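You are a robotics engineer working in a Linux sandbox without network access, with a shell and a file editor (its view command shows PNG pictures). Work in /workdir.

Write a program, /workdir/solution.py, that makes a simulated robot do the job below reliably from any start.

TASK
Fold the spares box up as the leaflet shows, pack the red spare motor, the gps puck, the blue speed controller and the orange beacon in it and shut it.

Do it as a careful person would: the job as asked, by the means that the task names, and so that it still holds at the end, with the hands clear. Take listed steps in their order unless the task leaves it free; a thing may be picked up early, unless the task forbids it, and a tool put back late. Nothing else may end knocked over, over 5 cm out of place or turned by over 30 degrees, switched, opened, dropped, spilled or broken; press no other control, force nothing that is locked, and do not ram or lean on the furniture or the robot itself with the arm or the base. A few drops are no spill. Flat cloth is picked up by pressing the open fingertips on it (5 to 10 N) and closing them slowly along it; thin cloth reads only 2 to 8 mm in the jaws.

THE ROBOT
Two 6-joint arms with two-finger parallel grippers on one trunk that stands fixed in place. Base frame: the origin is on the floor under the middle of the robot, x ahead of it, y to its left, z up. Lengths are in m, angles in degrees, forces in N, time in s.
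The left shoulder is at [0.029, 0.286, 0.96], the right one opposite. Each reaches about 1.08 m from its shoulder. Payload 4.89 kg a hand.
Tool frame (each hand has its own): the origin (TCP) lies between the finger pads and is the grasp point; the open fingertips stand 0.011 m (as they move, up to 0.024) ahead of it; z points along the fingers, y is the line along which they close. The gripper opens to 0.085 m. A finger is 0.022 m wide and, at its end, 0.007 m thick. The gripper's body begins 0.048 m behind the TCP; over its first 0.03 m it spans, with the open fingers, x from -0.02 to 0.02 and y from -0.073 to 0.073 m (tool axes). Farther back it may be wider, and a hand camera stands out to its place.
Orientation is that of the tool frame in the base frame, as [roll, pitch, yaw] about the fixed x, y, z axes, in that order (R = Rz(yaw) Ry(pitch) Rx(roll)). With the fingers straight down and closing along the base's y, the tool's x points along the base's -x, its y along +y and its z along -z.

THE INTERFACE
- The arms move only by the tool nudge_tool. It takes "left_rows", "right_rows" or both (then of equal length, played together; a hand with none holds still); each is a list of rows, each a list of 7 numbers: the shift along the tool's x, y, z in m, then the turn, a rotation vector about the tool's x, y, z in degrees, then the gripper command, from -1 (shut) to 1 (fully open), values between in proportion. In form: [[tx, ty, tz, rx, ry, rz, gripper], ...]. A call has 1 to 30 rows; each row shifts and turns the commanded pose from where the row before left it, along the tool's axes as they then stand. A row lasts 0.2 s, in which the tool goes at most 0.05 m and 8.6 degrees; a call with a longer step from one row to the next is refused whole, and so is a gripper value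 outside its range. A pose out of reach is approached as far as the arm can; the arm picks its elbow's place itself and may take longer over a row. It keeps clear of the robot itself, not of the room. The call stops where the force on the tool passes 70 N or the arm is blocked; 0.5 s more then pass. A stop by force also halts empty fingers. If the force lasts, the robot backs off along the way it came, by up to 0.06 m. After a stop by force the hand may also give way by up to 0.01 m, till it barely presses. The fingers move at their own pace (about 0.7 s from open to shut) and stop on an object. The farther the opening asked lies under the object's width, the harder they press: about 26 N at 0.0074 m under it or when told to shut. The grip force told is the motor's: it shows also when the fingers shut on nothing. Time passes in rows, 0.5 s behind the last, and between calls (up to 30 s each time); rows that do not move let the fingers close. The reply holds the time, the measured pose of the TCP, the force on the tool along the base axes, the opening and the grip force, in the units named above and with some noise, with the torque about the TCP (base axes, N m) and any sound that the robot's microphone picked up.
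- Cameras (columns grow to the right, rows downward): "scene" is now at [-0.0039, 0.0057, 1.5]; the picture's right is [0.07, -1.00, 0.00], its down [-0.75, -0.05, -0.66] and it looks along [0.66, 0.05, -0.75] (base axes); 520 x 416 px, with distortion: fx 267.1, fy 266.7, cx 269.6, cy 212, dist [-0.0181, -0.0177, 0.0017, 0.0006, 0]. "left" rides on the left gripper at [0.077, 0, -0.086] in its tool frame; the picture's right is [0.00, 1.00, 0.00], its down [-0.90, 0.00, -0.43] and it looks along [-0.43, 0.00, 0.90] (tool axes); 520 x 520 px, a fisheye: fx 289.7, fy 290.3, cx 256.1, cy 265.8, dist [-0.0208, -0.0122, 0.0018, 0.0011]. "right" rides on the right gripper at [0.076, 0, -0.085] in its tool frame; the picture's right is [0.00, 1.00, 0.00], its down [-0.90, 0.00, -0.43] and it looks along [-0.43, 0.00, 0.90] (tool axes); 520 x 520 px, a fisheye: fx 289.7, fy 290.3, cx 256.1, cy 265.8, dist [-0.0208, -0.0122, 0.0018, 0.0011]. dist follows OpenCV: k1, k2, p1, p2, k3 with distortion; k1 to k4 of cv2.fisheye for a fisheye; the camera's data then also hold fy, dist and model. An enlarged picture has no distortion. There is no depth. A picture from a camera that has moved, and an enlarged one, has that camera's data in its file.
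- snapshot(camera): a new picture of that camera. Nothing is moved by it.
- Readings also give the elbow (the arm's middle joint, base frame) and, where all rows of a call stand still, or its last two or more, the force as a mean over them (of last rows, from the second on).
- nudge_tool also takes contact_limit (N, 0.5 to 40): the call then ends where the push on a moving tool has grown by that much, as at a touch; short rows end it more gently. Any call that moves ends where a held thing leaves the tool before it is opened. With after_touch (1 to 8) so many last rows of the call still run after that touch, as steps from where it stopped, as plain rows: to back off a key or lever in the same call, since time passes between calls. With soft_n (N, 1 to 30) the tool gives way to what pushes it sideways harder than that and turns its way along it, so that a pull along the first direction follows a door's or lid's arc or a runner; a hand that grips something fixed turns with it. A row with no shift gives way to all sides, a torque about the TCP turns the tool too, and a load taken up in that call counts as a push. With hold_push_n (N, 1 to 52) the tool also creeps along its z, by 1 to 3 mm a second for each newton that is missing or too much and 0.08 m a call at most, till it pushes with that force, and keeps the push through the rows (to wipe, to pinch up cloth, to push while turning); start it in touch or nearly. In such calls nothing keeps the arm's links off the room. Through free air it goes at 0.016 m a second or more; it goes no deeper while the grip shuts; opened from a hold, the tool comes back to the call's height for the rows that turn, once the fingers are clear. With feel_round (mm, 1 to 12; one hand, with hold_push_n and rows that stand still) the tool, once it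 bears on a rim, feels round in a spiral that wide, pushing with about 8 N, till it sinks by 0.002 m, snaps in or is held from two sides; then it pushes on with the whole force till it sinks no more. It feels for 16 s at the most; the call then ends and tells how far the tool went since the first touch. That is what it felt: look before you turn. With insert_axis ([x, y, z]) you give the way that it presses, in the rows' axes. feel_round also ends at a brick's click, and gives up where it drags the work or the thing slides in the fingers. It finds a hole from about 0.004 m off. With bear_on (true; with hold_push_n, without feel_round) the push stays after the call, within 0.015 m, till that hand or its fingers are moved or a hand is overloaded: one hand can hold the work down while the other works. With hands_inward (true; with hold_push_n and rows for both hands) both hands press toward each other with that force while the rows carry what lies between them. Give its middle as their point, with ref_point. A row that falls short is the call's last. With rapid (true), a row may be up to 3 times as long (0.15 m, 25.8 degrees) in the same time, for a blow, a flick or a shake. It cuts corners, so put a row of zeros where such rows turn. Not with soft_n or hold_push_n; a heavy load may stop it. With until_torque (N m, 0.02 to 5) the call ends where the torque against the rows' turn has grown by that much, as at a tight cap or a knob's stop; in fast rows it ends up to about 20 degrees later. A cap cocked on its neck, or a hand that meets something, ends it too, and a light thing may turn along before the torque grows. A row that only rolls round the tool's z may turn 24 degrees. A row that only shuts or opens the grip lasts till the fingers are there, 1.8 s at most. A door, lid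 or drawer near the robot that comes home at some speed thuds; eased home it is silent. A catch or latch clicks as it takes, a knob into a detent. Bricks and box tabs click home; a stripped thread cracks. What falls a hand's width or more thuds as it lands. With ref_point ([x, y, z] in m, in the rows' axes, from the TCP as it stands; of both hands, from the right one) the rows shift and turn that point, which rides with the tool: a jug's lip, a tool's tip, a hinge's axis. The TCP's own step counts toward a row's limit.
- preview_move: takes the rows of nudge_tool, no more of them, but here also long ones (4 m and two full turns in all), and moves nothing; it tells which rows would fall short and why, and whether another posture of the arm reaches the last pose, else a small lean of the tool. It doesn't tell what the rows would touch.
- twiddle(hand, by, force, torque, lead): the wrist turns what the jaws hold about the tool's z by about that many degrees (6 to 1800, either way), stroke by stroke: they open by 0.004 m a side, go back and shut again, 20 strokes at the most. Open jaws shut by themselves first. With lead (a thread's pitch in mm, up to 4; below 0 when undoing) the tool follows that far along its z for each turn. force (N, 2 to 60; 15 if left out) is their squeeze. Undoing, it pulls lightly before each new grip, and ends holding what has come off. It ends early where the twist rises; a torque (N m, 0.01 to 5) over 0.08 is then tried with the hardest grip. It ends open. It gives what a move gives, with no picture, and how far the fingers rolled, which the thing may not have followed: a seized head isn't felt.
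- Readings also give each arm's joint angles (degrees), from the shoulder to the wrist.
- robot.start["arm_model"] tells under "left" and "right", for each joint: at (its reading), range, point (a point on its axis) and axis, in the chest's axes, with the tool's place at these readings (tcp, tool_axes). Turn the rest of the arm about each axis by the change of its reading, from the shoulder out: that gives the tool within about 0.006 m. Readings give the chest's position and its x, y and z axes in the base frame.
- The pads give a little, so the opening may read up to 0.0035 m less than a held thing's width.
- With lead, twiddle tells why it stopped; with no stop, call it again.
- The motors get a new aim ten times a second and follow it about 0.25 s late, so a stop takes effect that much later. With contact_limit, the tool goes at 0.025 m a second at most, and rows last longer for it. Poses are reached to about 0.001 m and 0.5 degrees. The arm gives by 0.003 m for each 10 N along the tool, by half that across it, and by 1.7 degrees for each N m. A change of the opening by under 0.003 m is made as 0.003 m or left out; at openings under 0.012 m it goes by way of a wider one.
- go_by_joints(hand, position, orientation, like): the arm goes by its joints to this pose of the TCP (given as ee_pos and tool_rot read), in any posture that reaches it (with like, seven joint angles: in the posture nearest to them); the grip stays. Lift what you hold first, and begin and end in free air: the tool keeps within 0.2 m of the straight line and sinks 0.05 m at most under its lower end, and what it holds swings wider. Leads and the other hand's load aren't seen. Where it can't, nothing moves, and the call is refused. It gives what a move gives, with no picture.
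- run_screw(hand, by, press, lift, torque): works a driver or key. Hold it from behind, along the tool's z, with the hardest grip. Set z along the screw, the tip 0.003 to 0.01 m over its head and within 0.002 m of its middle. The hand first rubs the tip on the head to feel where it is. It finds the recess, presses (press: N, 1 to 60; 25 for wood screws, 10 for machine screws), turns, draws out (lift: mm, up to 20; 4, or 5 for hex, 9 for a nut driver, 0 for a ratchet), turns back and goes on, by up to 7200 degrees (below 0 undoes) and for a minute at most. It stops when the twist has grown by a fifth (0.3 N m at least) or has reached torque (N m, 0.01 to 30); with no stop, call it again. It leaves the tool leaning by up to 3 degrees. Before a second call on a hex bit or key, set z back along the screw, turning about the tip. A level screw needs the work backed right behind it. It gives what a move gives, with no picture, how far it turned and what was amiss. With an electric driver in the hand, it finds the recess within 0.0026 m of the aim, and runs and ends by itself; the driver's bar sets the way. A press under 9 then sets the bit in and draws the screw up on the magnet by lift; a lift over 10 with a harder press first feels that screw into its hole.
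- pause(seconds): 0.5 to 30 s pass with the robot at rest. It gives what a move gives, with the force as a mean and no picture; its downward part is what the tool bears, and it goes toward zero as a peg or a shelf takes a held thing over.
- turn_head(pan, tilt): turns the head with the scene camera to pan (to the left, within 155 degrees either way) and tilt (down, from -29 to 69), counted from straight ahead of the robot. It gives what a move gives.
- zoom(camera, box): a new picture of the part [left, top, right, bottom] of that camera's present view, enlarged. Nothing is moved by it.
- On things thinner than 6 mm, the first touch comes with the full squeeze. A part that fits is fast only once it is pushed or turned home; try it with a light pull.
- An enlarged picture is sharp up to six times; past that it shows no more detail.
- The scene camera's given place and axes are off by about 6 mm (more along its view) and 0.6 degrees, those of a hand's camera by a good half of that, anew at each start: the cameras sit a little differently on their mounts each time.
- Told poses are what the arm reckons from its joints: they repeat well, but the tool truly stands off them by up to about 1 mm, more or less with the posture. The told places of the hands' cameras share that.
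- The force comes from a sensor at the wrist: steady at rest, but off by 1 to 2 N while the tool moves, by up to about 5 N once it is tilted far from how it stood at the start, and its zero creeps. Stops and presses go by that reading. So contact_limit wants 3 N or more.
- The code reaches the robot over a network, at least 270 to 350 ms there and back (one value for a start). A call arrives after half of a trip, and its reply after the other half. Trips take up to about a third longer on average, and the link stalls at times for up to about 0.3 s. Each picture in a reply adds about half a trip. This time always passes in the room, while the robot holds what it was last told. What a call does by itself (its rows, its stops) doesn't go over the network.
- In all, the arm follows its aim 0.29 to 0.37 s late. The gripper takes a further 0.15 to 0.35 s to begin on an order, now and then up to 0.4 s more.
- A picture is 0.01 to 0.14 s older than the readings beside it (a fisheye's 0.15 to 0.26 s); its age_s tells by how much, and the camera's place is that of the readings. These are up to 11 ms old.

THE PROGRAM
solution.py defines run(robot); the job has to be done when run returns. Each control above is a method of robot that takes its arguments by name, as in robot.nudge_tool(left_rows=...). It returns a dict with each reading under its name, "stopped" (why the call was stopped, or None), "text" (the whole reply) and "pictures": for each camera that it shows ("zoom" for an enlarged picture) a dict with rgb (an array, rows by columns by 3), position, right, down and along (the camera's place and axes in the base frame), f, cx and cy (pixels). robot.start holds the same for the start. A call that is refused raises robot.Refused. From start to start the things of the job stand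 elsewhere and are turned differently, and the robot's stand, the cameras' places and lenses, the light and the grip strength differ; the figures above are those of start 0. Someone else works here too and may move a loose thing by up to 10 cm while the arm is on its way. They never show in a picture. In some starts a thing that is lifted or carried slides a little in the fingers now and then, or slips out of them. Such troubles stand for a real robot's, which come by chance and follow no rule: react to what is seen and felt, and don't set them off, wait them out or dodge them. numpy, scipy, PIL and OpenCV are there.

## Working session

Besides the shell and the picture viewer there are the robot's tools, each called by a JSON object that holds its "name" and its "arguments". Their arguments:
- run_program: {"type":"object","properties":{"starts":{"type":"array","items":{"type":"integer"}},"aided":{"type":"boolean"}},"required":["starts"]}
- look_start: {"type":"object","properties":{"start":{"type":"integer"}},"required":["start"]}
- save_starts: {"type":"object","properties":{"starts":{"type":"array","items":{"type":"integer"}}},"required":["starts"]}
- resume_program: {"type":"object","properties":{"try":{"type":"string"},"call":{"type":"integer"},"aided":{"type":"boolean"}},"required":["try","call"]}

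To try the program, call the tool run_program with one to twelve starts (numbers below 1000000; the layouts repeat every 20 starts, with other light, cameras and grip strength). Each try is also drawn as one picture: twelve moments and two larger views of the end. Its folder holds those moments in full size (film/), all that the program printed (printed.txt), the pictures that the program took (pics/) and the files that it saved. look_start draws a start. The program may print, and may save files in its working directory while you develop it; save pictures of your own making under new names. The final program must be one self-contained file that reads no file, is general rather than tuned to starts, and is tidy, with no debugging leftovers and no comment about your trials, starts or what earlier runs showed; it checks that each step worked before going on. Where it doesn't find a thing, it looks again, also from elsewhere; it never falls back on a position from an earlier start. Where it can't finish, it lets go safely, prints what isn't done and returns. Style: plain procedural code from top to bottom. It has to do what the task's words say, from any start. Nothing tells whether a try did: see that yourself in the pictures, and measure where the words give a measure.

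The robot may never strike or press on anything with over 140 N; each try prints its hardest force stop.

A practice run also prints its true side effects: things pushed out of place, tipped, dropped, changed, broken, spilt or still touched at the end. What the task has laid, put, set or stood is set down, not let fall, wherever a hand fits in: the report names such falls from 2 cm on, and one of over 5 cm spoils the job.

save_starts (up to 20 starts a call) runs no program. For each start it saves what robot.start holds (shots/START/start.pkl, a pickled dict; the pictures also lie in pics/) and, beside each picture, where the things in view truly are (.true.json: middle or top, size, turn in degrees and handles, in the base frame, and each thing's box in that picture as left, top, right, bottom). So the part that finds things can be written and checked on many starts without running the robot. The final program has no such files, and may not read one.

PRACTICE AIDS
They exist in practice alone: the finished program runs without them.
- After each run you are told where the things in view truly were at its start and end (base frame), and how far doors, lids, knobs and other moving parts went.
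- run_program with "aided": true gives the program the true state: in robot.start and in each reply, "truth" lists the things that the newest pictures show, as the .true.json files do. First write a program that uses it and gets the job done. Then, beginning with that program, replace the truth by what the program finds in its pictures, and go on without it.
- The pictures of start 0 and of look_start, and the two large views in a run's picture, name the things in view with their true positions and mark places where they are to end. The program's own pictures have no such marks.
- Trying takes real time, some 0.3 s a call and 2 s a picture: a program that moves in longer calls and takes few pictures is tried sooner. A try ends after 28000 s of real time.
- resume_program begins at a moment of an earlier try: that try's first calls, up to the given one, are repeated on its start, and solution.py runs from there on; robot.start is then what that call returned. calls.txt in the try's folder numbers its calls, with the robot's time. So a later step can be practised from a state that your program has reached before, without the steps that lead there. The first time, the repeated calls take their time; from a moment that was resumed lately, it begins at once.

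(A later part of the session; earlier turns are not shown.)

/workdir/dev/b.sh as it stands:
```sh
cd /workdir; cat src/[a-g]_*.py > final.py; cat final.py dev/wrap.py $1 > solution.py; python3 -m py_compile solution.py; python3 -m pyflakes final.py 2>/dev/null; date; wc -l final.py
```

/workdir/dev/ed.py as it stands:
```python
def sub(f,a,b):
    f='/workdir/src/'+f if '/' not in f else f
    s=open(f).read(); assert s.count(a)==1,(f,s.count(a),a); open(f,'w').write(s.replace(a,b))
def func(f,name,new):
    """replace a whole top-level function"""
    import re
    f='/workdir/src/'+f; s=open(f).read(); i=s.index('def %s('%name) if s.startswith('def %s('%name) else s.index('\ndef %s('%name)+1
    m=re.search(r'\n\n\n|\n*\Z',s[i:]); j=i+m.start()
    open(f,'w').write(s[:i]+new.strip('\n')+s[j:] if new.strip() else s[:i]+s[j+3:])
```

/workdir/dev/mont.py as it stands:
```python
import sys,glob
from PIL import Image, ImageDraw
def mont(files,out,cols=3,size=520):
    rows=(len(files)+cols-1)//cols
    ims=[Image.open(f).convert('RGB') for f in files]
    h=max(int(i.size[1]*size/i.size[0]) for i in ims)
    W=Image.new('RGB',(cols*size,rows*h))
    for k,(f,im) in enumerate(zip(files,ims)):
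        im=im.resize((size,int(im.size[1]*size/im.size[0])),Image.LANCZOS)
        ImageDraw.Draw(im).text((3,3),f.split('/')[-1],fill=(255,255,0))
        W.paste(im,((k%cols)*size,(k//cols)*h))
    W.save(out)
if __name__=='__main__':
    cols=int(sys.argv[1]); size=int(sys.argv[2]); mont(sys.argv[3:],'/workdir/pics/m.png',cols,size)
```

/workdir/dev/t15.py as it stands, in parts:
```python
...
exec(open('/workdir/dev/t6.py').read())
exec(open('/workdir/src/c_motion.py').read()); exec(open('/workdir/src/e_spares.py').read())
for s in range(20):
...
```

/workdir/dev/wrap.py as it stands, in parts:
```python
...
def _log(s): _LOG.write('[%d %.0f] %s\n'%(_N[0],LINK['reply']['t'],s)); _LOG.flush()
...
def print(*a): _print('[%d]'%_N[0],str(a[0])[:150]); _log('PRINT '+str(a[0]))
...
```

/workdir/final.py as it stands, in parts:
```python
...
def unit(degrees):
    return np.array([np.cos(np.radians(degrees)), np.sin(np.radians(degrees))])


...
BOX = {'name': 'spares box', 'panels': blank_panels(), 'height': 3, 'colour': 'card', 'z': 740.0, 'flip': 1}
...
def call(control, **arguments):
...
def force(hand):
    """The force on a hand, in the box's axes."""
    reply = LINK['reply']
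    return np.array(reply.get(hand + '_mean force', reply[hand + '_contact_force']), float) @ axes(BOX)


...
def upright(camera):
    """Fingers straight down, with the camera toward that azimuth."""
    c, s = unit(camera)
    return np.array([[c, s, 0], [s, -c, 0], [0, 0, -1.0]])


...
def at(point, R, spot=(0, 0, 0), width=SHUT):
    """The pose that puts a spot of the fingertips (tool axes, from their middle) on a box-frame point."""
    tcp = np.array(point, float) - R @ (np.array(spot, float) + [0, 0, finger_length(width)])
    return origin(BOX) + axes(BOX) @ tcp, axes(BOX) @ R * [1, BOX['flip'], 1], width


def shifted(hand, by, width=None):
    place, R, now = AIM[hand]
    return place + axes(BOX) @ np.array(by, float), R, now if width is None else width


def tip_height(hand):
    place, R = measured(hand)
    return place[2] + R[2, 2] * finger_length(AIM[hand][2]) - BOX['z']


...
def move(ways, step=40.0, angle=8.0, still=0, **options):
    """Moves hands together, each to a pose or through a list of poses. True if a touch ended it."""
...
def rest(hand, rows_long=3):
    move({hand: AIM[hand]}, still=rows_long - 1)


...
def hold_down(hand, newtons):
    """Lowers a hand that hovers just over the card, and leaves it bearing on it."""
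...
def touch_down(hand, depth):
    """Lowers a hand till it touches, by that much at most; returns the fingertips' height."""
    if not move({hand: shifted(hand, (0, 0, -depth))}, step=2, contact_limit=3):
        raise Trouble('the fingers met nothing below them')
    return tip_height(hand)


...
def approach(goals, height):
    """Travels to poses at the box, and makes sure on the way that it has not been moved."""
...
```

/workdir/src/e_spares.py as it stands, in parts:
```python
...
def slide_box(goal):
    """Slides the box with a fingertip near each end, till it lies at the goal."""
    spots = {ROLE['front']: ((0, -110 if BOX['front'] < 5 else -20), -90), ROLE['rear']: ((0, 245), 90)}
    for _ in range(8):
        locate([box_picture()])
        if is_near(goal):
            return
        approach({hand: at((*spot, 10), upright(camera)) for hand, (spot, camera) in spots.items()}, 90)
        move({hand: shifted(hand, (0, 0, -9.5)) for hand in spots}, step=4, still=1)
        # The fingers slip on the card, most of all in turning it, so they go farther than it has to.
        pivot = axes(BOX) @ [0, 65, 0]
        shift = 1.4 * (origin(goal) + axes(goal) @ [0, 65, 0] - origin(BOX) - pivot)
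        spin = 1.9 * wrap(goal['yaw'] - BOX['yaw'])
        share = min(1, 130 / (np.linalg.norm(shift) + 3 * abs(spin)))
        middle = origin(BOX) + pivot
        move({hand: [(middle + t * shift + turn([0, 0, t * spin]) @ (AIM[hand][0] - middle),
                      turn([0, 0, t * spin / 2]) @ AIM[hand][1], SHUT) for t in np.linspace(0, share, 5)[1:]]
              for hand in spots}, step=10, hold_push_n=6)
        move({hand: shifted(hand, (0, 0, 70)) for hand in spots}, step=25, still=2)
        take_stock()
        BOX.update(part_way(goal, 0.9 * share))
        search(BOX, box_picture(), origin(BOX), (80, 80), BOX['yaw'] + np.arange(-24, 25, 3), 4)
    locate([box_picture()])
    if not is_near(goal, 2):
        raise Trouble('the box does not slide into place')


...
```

```bash
cd /workdir; sed -n 30,62p runs/068_start414/calls.txt | tr '\n' ';'; python3 dev/mont.py 3 520 runs/068_start414/pics/{040_zoom,043_zoom,051_scene,052_zoom,054_zoom}.png runs/068_start414/film/02_74s.png; echo; grep -n -E "slide_box|GOAL|locate" runs/069_start414/log.txt | cut -c1-200 | head -24; cat runs/0[456]*/printed.txt | sed 's/^\[[0-9]*\] //' | grep -E "^(It did|While|Stopped)" | sed 's/row [0-9]*/row N/' | cut -c1-110 | sort | uniq -c | sort -rn
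```

```text
30 56.4 s nudge_tool;31 56.7 s zoom;32 57.2 s zoom;33 61.4 s nudge_tool;34 61.8 s zoom;35 63.5 s nudge_tool;36 65.2 s nudge_tool;37 68.5 s nudge_tool;38 73.1 s nudge_tool;39 74.4 s turn_head;40 74.7 s snapshot;41 75.2 s zoom;42 78.8 s nudge_tool;43 79.1 s zoom;44 80.5 s nudge_tool;45 84.6 s nudge_tool;46 88.6 s nudge_tool;47 89.0 s snapshot;48 89.5 s snapshot;49 93.6 s nudge_tool;50 93.9 s snapshot;51 94.4 s snapshot;52 94.9 s zoom;53 99.5 s nudge_tool;54 99.8 s zoom;55 101.5 s nudge_tool;56 101.8 s zoom;57 102.4 s zoom;58 106.4 s nudge_tool;59 106.7 s zoom;60 108.2 s nudge_tool;61 110.0 s nudge_tool;62 112.6 s nudge_tool;
2:[6 8] locate at 460,111,-164.3 z743.4 ERR 8.9,-6.1 max 9.1
10:[17 30] locate at 471,107,-164.5 z739.8 ERR -0.3,0.9 max 1.3
17:[19 32] GOAL 505 65 ['red']
32:[32 56] locate at 470,107,-164.5 z739.8 ERR -0.0,1.2 max 1.6
34:[34 62] locate at 470,107,-164.5 z739.8 ERR 0.0,0.9 max 1.3
35:[35 64] approach:688<slide_box:996 |l 0.9,-111.0,9.5 e 0.9,-0.9,-0.5 F 0.1,0.4,0.4 w0 |r -1.1,246.0,10.1 e -1.1,1.0,0.1 F -0.0,0.3,-0.1 w0
36:[36 65] slide_box:997<make_room:1029 |l 0.2,-110.8,3.1 e 0.2,-0.8,2.6 F 1.5,-1.0,7.6 w0 |r -1.3,245.7,2.9 e -1.3,0.7,2.4 F 1.7,-0.1,6.2 w0
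37:[37 69] slide_box:1004<make_room:1029 |l -78.5,-39.5,3.3 e 0.3,-1.1,2.8 F 3.5,-1.9,6.8 w0 |r 68.2,284.4,3.2 e -1.1,0.2,2.7 F -2.5,-2.2,5.5 w0
38:[38 71] slide_box:1007<make_room:1029 |l -78.6,-39.5,71.3 e 0.1,-1.0,0.8 F 0.9,-0.3,-0.4 w0 |r 68.4,285.2,70.1 e -1.0,0.9,-0.4 F 0.6,0.1,-0.2 w0
39:[40 71] locate at 485,72,-176.5 z739.8 ERR 0.0,0.6 max 0.7
41:[42 74] locate at 485,72,-176.5 z739.8 ERR -0.1,0.6 max 0.8
42:[43 76] approach:688<slide_box:996 |l -0.3,-109.4,9.8 e -0.3,0.5,-0.2 F 0.7,0.1,-0.2 w0 |r 0.1,244.4,10.6 e 0.0,-0.5,0.6 F 0.7,-0.3,0.3 w0
43:[44 77] slide_box:997<make_room:1029 |l -0.4,-109.4,3.0 e -0.3,0.5,2.5 F 1.6,-0.2,6.3 w0 |r -0.1,244.5,3.0 e -0.1,-0.4,2.5 F 1.4,0.9,6.0 w0
44:[45 80] slide_box:1004<make_room:1029 |l -41.6,-97.6,3.2 e 0.2,0.1,2.7 F 3.1,0.0,3.8 w0 |r -0.1,253.6,2.9 e 0.7,-1.2,2.4 F 0.2,-2.9,5.1 w0
45:[46 82] slide_box:1007<make_room:1029 |l -41.8,-97.8,71.4 e 0.1,-0.0,0.9 F 0.5,-0.3,-0.5 w0 |r -0.4,254.5,70.7 e 0.4,-0.2,0.2 F 0.7,0.1,-0.0 w0
46:[48 82] locate at 503,64,179.7 z739.8 ERR 0.1,0.6 max 1.1
52:[57 98] locate at 503,64,179.7 z739.8 ERR -0.5,0.6 max 1.0
66:[74 140] locate at 503,64,179.7 z739.8 side+ 87/86 frontE+ -12/-12 backE+ -12/-12 ERR -1.0,0.8 max 1.2
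80:[91 182] locate at 505,64,179.7 z739.8 side+ 87/86 frontE+ -12/-12 backE+ -12/-12 side- 87/86 frontE- -12/? backE- -12/-12 ERR -1.2,0.6 max 1.4
96:[111 240] locate at 505,65,179.8 z739.8 side+ 87/87 frontE+ 88/87 backE+ -12/-12 side- 87/86 frontE- 93/88 backE- -12/? ERR -1.2,0.5 max 1.4
112:[131 297] locate at 505,64,179.7 z739.8 side+ 88/87 frontE+ 88/87 backE+ 88/87 side- 88/87 frontE- 93/88 backE- 88/86 ERR -1.2,0.7 max 1.8
132:[154 344] locate at 506,65,179.7 z739.8 front 53/52 top 55/57 inner 19/18 side+ 87/87 frontE+ 88/87 backE+ 88/87 side- 87/? frontE- 93/88 backE- 88/86 ERR -0.8,0.5 max 1.4
154:[178 392] locate at 506,66,179.7 z739.8 front 90/90 top 88/79 inner 91/100 side+ 90/90 frontE+ 90/90 backE+ 88/87 side- 90/90 frontE- 90/90 backE- 88/86 ERR -1.0,0.8 max 1.7
162:[187 405] locate at 506,66,179.7 z739.8 front 90/89 top 88/87 inner 91/92 side+ 90/? frontE+ 90/90 backE+ 88/87 side- 90/90 frontE- 90/90 backE- 88/86 ERR -1.0,1.0 max 1.8
     37 It did not work to fold the front wall.
     36 While packing: the red spare motor is not to be seen.
     29 While packing: the red spare motor had to be drawn clear.
     19 It did not work to tuck the inner wall in.
     14 While packing: test drop of red.
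     14 While packing: test drop of blue.
     13 While packing: the gps puck had to be drawn clear.
     13 While packing: test drop of white.
     13 While packing: test drop of orange.
     12 While packing: the orange beacon had to be drawn clear.
     12 It did not work to shut the lid.
      9 While packing: the orange beacon is not to be seen.
      9 Stopped: could not fold the front wall. Not done: fold the tray, fold the lid, pack the spares, shut the box.
      8 While packing: the orange beacon is not where it was seen.
      8 While packing: stopped in row N (right hand): the held thing left the tool.
      8 While laying the box ready: a pose was out of reach.
      7 While trying to fold the front wall: the card did not stand against the finger.
      7 While packing: the blue speed controller had to be drawn clear.
      6 While packing: the grip missed the orange beacon.
      6 It did not work to fold a wing up.
      5 While packing: the red spare motor is not where it was seen.
      5 While packing: the grip missed the red spare motor.
      5 While packing: stopped in row N (left hand): the held thing left the tool.
      4 While packing: the grip missed the blue speed controller.
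      4 While packing: the gps puck is not where it was seen.
      4 It did not work to fold a side up.
      3 While trying to shut the lid: the box has been moved.
      3 Stopped: could not pack all spares. Not done: pack the spares, shut the box.
      3 It did not work to turn the front ears in.
      3 It did not work to press the tabs home.
      2 While trying to shut the lid: the box is not to be seen.
      2 While packing: the blue speed controller is not to be seen.
      2 While making room: the grip missed the red spare motor.
      2 While making room: the grip missed the orange beacon.
      2 While making room: a pose was out of reach.
      2 While drawing back: a pose was out of reach.
      2 Stopped: could not tuck the inner wall in. Not done: fold the tray, fold the lid, pack the spares, shut the bo
      2 Stopped: could not lay the box ready. Not done: lay the box ready, fold the tray, fold the lid, pack the spare
      1 While trying to shut the lid: stopped in row N (right hand): the force on the tool passed its limit at 70 N (t
      1 While trying to shut the lid: stopped in row N (left hand): the force on the tool passed its limit at 70 N (th
      1 While trying to set the tray down: the box has been moved.
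      1 While trying to pack the red spare motor: the grip missed the red spare motor.
      1 While packing: the gps puck is no longer there.
      1 While packing: stopped in row N (left hand): the force on the tool passed its limit at 81 N (the readings are 
      1 While making room: the gps puck is not where it was seen.
      1 While laying the box ready: stopped in row N (left hand): the force on the tool passed its limit at 70 N (the 
      1 Stopped: could not turn the front ears in. Not done: fold the tray, fold the lid, pack the spares, shut the bo
      1 Stopped: could not shut the lid. Not done: shut the box.
      1 Stopped: could not fold a wing up. Not done: fold the lid, pack the spares, shut the box.
      1 It did not work to set the tray down.
      1 It did not work to pack the red spare motor.
```

View /workdir/pics/m.png

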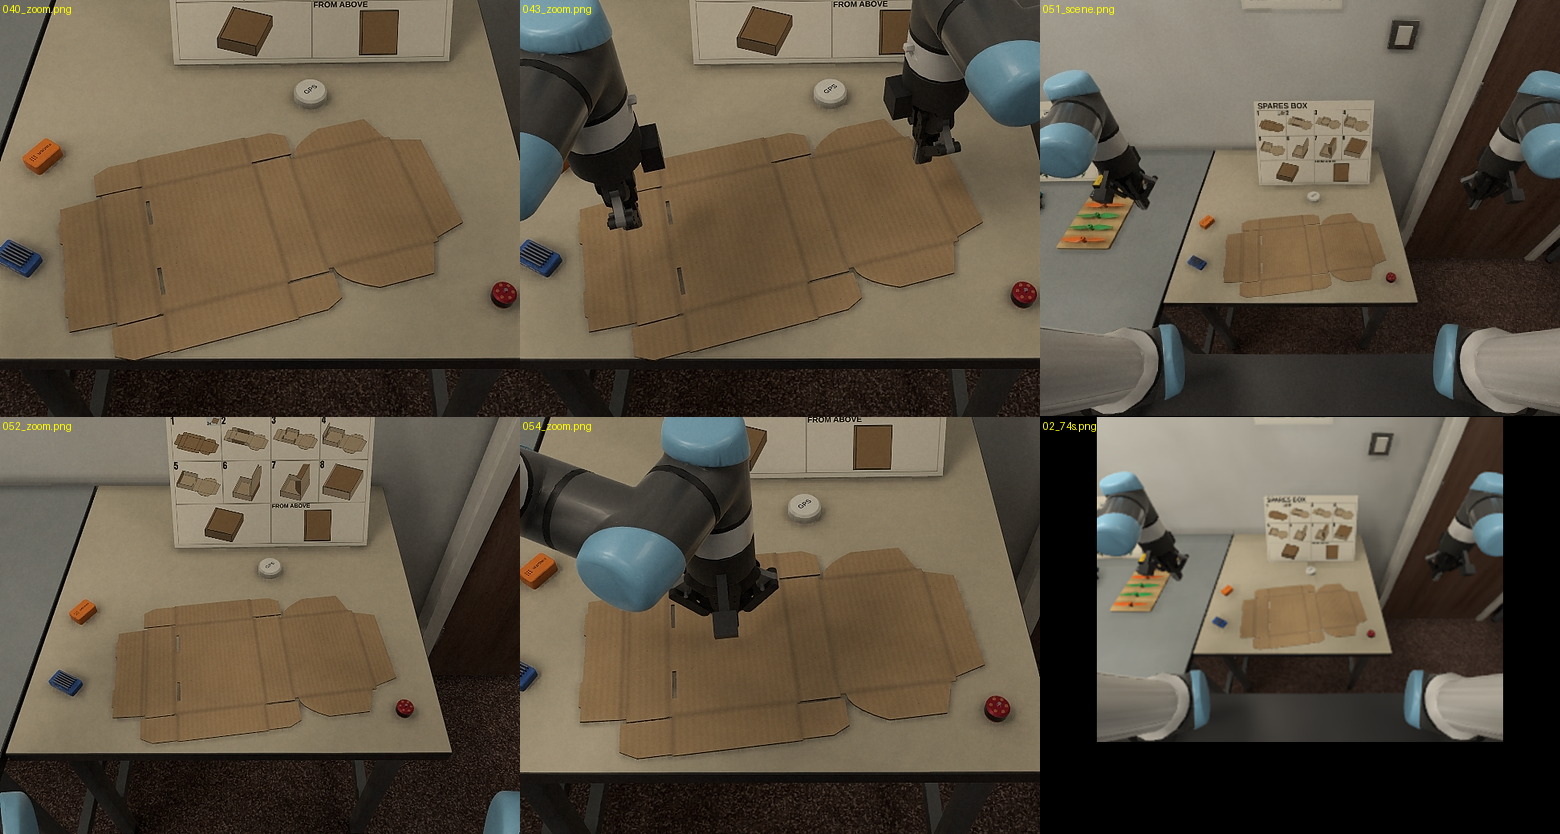

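```bash
cd /workdir; cat > solution.py <<'E'
def run(robot):
    print(robot.start['text'][:1500])
E
```

```text
(no output)
```

{"name": "resume_program", "arguments": {"try": "068_start414", "call": 37, "aided": true}}

```text
start 414: the program ran to its end; ended at 69 s after 0 calls; force stops 1, the hardest at 70 N; side effects: spares box front is still touched; spares box lid is still touched; picture: runs/070_start414/film.png
truly, at the start (base frame, m): spares box middle [0.47, 0.108, 0.741], turned -164.0 degrees; red spare motor middle [0.415, -0.203, 0.751], turned -156.0 degrees; spares box inside top [0.47, 0.106, 0.743], turned -164.0 degrees; gps puck middle [0.704, -0.019, 0.749], turned -48.0 degrees; blue speed controller middle [0.432, 0.338, 0.748], turned -117.0 degrees; orange beacon middle [0.587, 0.344, 0.749], turned 146.0 degrees; spares box inner wall middle [0.427, 0.259, 0.741], turned to -0.0 degrees (shut 90.0, open 0.0); spares box lid flap middle [0.548, -0.17, 0.741], turned to 0.0 degrees (shut 90.0, open 0.0); spares box wall top middle [0.435, 0.232, 0.741], turned to -0.0 degrees (shut 90.0, open 0.0); spares box left front ear middle [0.554, 0.238, 0.741], turned to -0.0 degrees (shut 90.0, open 0.0); spares box left lid wing middle [0.626, -0.056, 0.741], turned to 0.0 degrees (shut 90.0, open 0.0); spares box lid middle [0.523, -0.082, 0.741], turned to 0.0 degrees (shut 90.0, open 0.0); spares box front wall middle [0.442, 0.205, 0.741], turned to -0.0 degrees (shut 90.0, open 0.0); spares box right lid wing middle [0.422, -0.113, 0.741], turned to 0.0 degrees (shut 90.0, open 0.0); box leaflet middle [0.868, -0.02, 0.873], turned -89.0 degrees; spares box left back ear middle [0.609, 0.042, 0.741], turned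 to 0.0 degrees (shut 90.0, open 0.0)
truly, at the end (base frame, m): spares box middle [0.475, 0.078, 0.742], turned -173.0 degrees; red spare motor middle [0.381, -0.239, 0.751], turned -155.0 degrees; spares box inside top [0.476, 0.076, 0.743], turned -173.0 degrees; gps puck middle [0.704, -0.019, 0.749], turned -48.0 degrees; blue speed controller middle [0.432, 0.338, 0.748], turned -117.0 degrees; orange beacon middle [0.587, 0.344, 0.749], turned 146.0 degrees; spares box lid flap middle [0.512, -0.208, 0.742], turned to 0.1 degrees (shut 90.0, open 0.0); spares box front wall middle [0.463, 0.179, 0.741], turned to 0.0 degrees (shut 90.0, open 0.0); spares box left front ear middle [0.578, 0.194, 0.742], turned to 0.2 degrees (shut 90.0, open 0.0); spares box lid middle [0.5, -0.118, 0.741], turned to 0.1 degrees (shut 90.0, open 0.0); spares box wall top middle [0.459, 0.206, 0.742], turned to 0.9 degrees (shut 90.0, open 0.0); spares box inner wall middle [0.456, 0.233, 0.742], turned to -0.0 degrees (shut 90.0, open 0.0); spares box right lid wing middle [0.396, -0.134, 0.742], turned to 0.1 degrees (shut 90.0, open 0.0); spares box left side middle [0.591, 0.093, 0.742], turned to 0.1 degrees (shut 90.0, open 0.0); spares box left lid wing middle [0.605, -0.107, 0.742], turned to 0.1 degrees (shut 90.0, open 0.0); spares box back wall middle [0.488, -0.022, 0.742], turned to -0.1 degrees (shut 90.0, open 0.0)
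truly, parts that move: spares box inner wall turns from 90 (shut) to 0 (open) degrees: -0 at the start, -0 to -0 on the way, -0 at the end; spares box lid flap turns from 90 (shut) to 0 (open) degrees: 0 at the start, 0 to 0.1 on the way, 0.1 at the end; spares box wall top turns from 90 (shut) to 0 (open) degrees: -0 at the start, -0 to 0.9 on the way, 0.9 at the end; spares box left front ear turns from 90 (shut) to 0 (open) degrees: -0 at the start, -0 to 0.2 on the way, 0.2 at the end; spares box left lid wing turns from 90 (shut) to 0 (open) degrees: 0 at the start, 0 to 0.1 on the way, 0.1 at the end; spares box lid turns from 90 (shut) to 0 (open) degrees: 0 at the start, 0 to 0.1 on the way, 0.1 at the end; spares box front wall turns from 90 (shut) to 0 (open) degrees: -0 at the start, -0 to -0 on the way, 0 at the end; spares box right lid wing turns from 90 (shut) to 0 (open) degrees: 0 at the start, 0 to 0.1 on the way, 0.1 at the end
t: 68.5
left_ee_pos: [0.5187, 0.1736, 0.7668]
left_tool_rot: [-179.4, -0.1, 95.1]
left_contact_force: [-1.2, 0.6, 0.3]
left_torque: [0.01, -0.13, 0.0]
left_gripper_width: 0.0
left_gripper_force: 25.2
left_joint angles: [13.3, 26.9, 0.0, 120.1, 146.4, 89.9, -71.6]
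left_elbow: [0.2461, 0.3691, 1.339]
right_ee_pos: [0.4882, -0.179, 0.7668]
right_tool_rot: [-179.8, 0.1, -84.7]
right_contact_force: [-0.1, 0.3, 0.0]
right_torque: [-0.04, -0.01, 0.02]
right_gripper_width: 0.0
right_gripper_force: 25.6
right_joint angles: [13.5, 24.3, 0.0, 125.5, 150.1, 89.9, -81.9]
right_elbow: [0.228, -0.3721, 1.3469]
left joints allow a turn about the tool's z of: [100.0, -240.0]
right joints allow a turn about the tool's z of: [250.0, -90.0]
chest position: [-0.0002, -0.0, 0.96]
chest axes: [[1.0, -0.0001, 0.0002], [0.0001, 1.0, 0.0], [-0.0002, 0.0, 1.0]]
head pan, tilt: [0.0, 50.0]
stops so far: 1, the hardest at 70 N
stopped in row 12 (left hand): the force on the tool passed its limit at 70 N (the readings are from after the stop); the commanded pose is now the measured one
```

```bash
cd /workdir; python3 - <<'E'
import sys
sys.path.insert(0,'dev')
from ed import *
sub('src/e_spares.py',"((0, -110 if BOX['front'] < 5 else -20), -90)","((0, -20), -90)")
sub('src/e_spares.py','"""Slides the box with a fingertip near each end, till it lies at the goal."""','"""Slides the box to the goal with one fingertip on its lid and one on its floor, well clear of the slots."""')
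E
cat > /tmp/x_thr.py <<'E'
def lower_tray(): raise SystemError('dev stop')
def fold_flap(name, hand, azimuth, length, middle, camera, peak, holder, hold_pose, height):
    outward = np.array([*unit(azimuth), 0])
    leading = (-11 * np.sign(np.cos(np.radians(azimuth - camera))), 0, 0)
    def pose_at(angle, r, z=1.5, off=0.0):
        c, s = unit(angle)
        return at(np.array([*middle, z + r * s - off * c]) + outward * (r * c + off * s), upright(camera), leading)
    approach({holder: hold_pose, hand: pose_at(0, length + 6, 8)}, height)
    hold_down(holder, 42)
    if BOX[name] < 8:
        for N in (7,9,11,13,16,19,22):
            rest(hand); zero=force(hand)
            table = touch_down(hand, 13)
            move({hand: pose_at(0, length - 0.5, table)}, step=3, still=3)
            total=0
            for _ in range(6):
                missing = N - (force(hand) - zero) @ outward
                if abs(missing) < 1: break
                sh=np.clip(missing/3.3,-3,3); move({hand: shifted(hand, -sh * outward)}, still=3); total+=sh
            r=length-0.5-total
            f0=force(hand)-zero; z0=tip_height(hand)
            move({hand:[pose_at(a, r, table) for a in (4, 9, 15, 22)]},still=3)
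            f1=force(hand)-zero
            ok=np.linalg.norm(f1)>2.5
            _log('THR %s %s N%d push %.1f fz %.1f z %.1f table %.1f r %.1f -> push %.1f fz %.1f %s'%(name,hand,N,f0@outward,f0[2],z0,table,r,f1@outward,f1[2],'OK' if ok else 'slip'))
            if ok: break
            move({hand:[pose_at(15,length+8),pose_at(0, length + 6, 8)]})
        lift = [pose_at(a, r, table) for a in (30, 38, 46)]
    else:
        table, r = 3, length - 4
        lift = [pose_at(a, r, table) for a in (4, 9, 15, 22, 30, 38, 46)]
    over = [pose_at(a, length - 8, off=1.5) for a in np.linspace(70, peak, 10)]
    move({hand: lift + [pose_at(54, r - 1.5), pose_at(62, r - 2.5, off=1)] + over})
    call('pause', seconds=7)
    move({hand: [pose_at(a, length - 6, off=1.5) for a in np.linspace(peak, 45, 7)] + [pose_at(40, length + 15)]})
    BOX[name] = 0.56 * peak
_run0=_run
def _run(robot):
    try: _run0(robot)
    except SystemError: pass
E
sh dev/b.sh /tmp/x_thr.py
```

```text
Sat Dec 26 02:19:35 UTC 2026
1438 final.py
```

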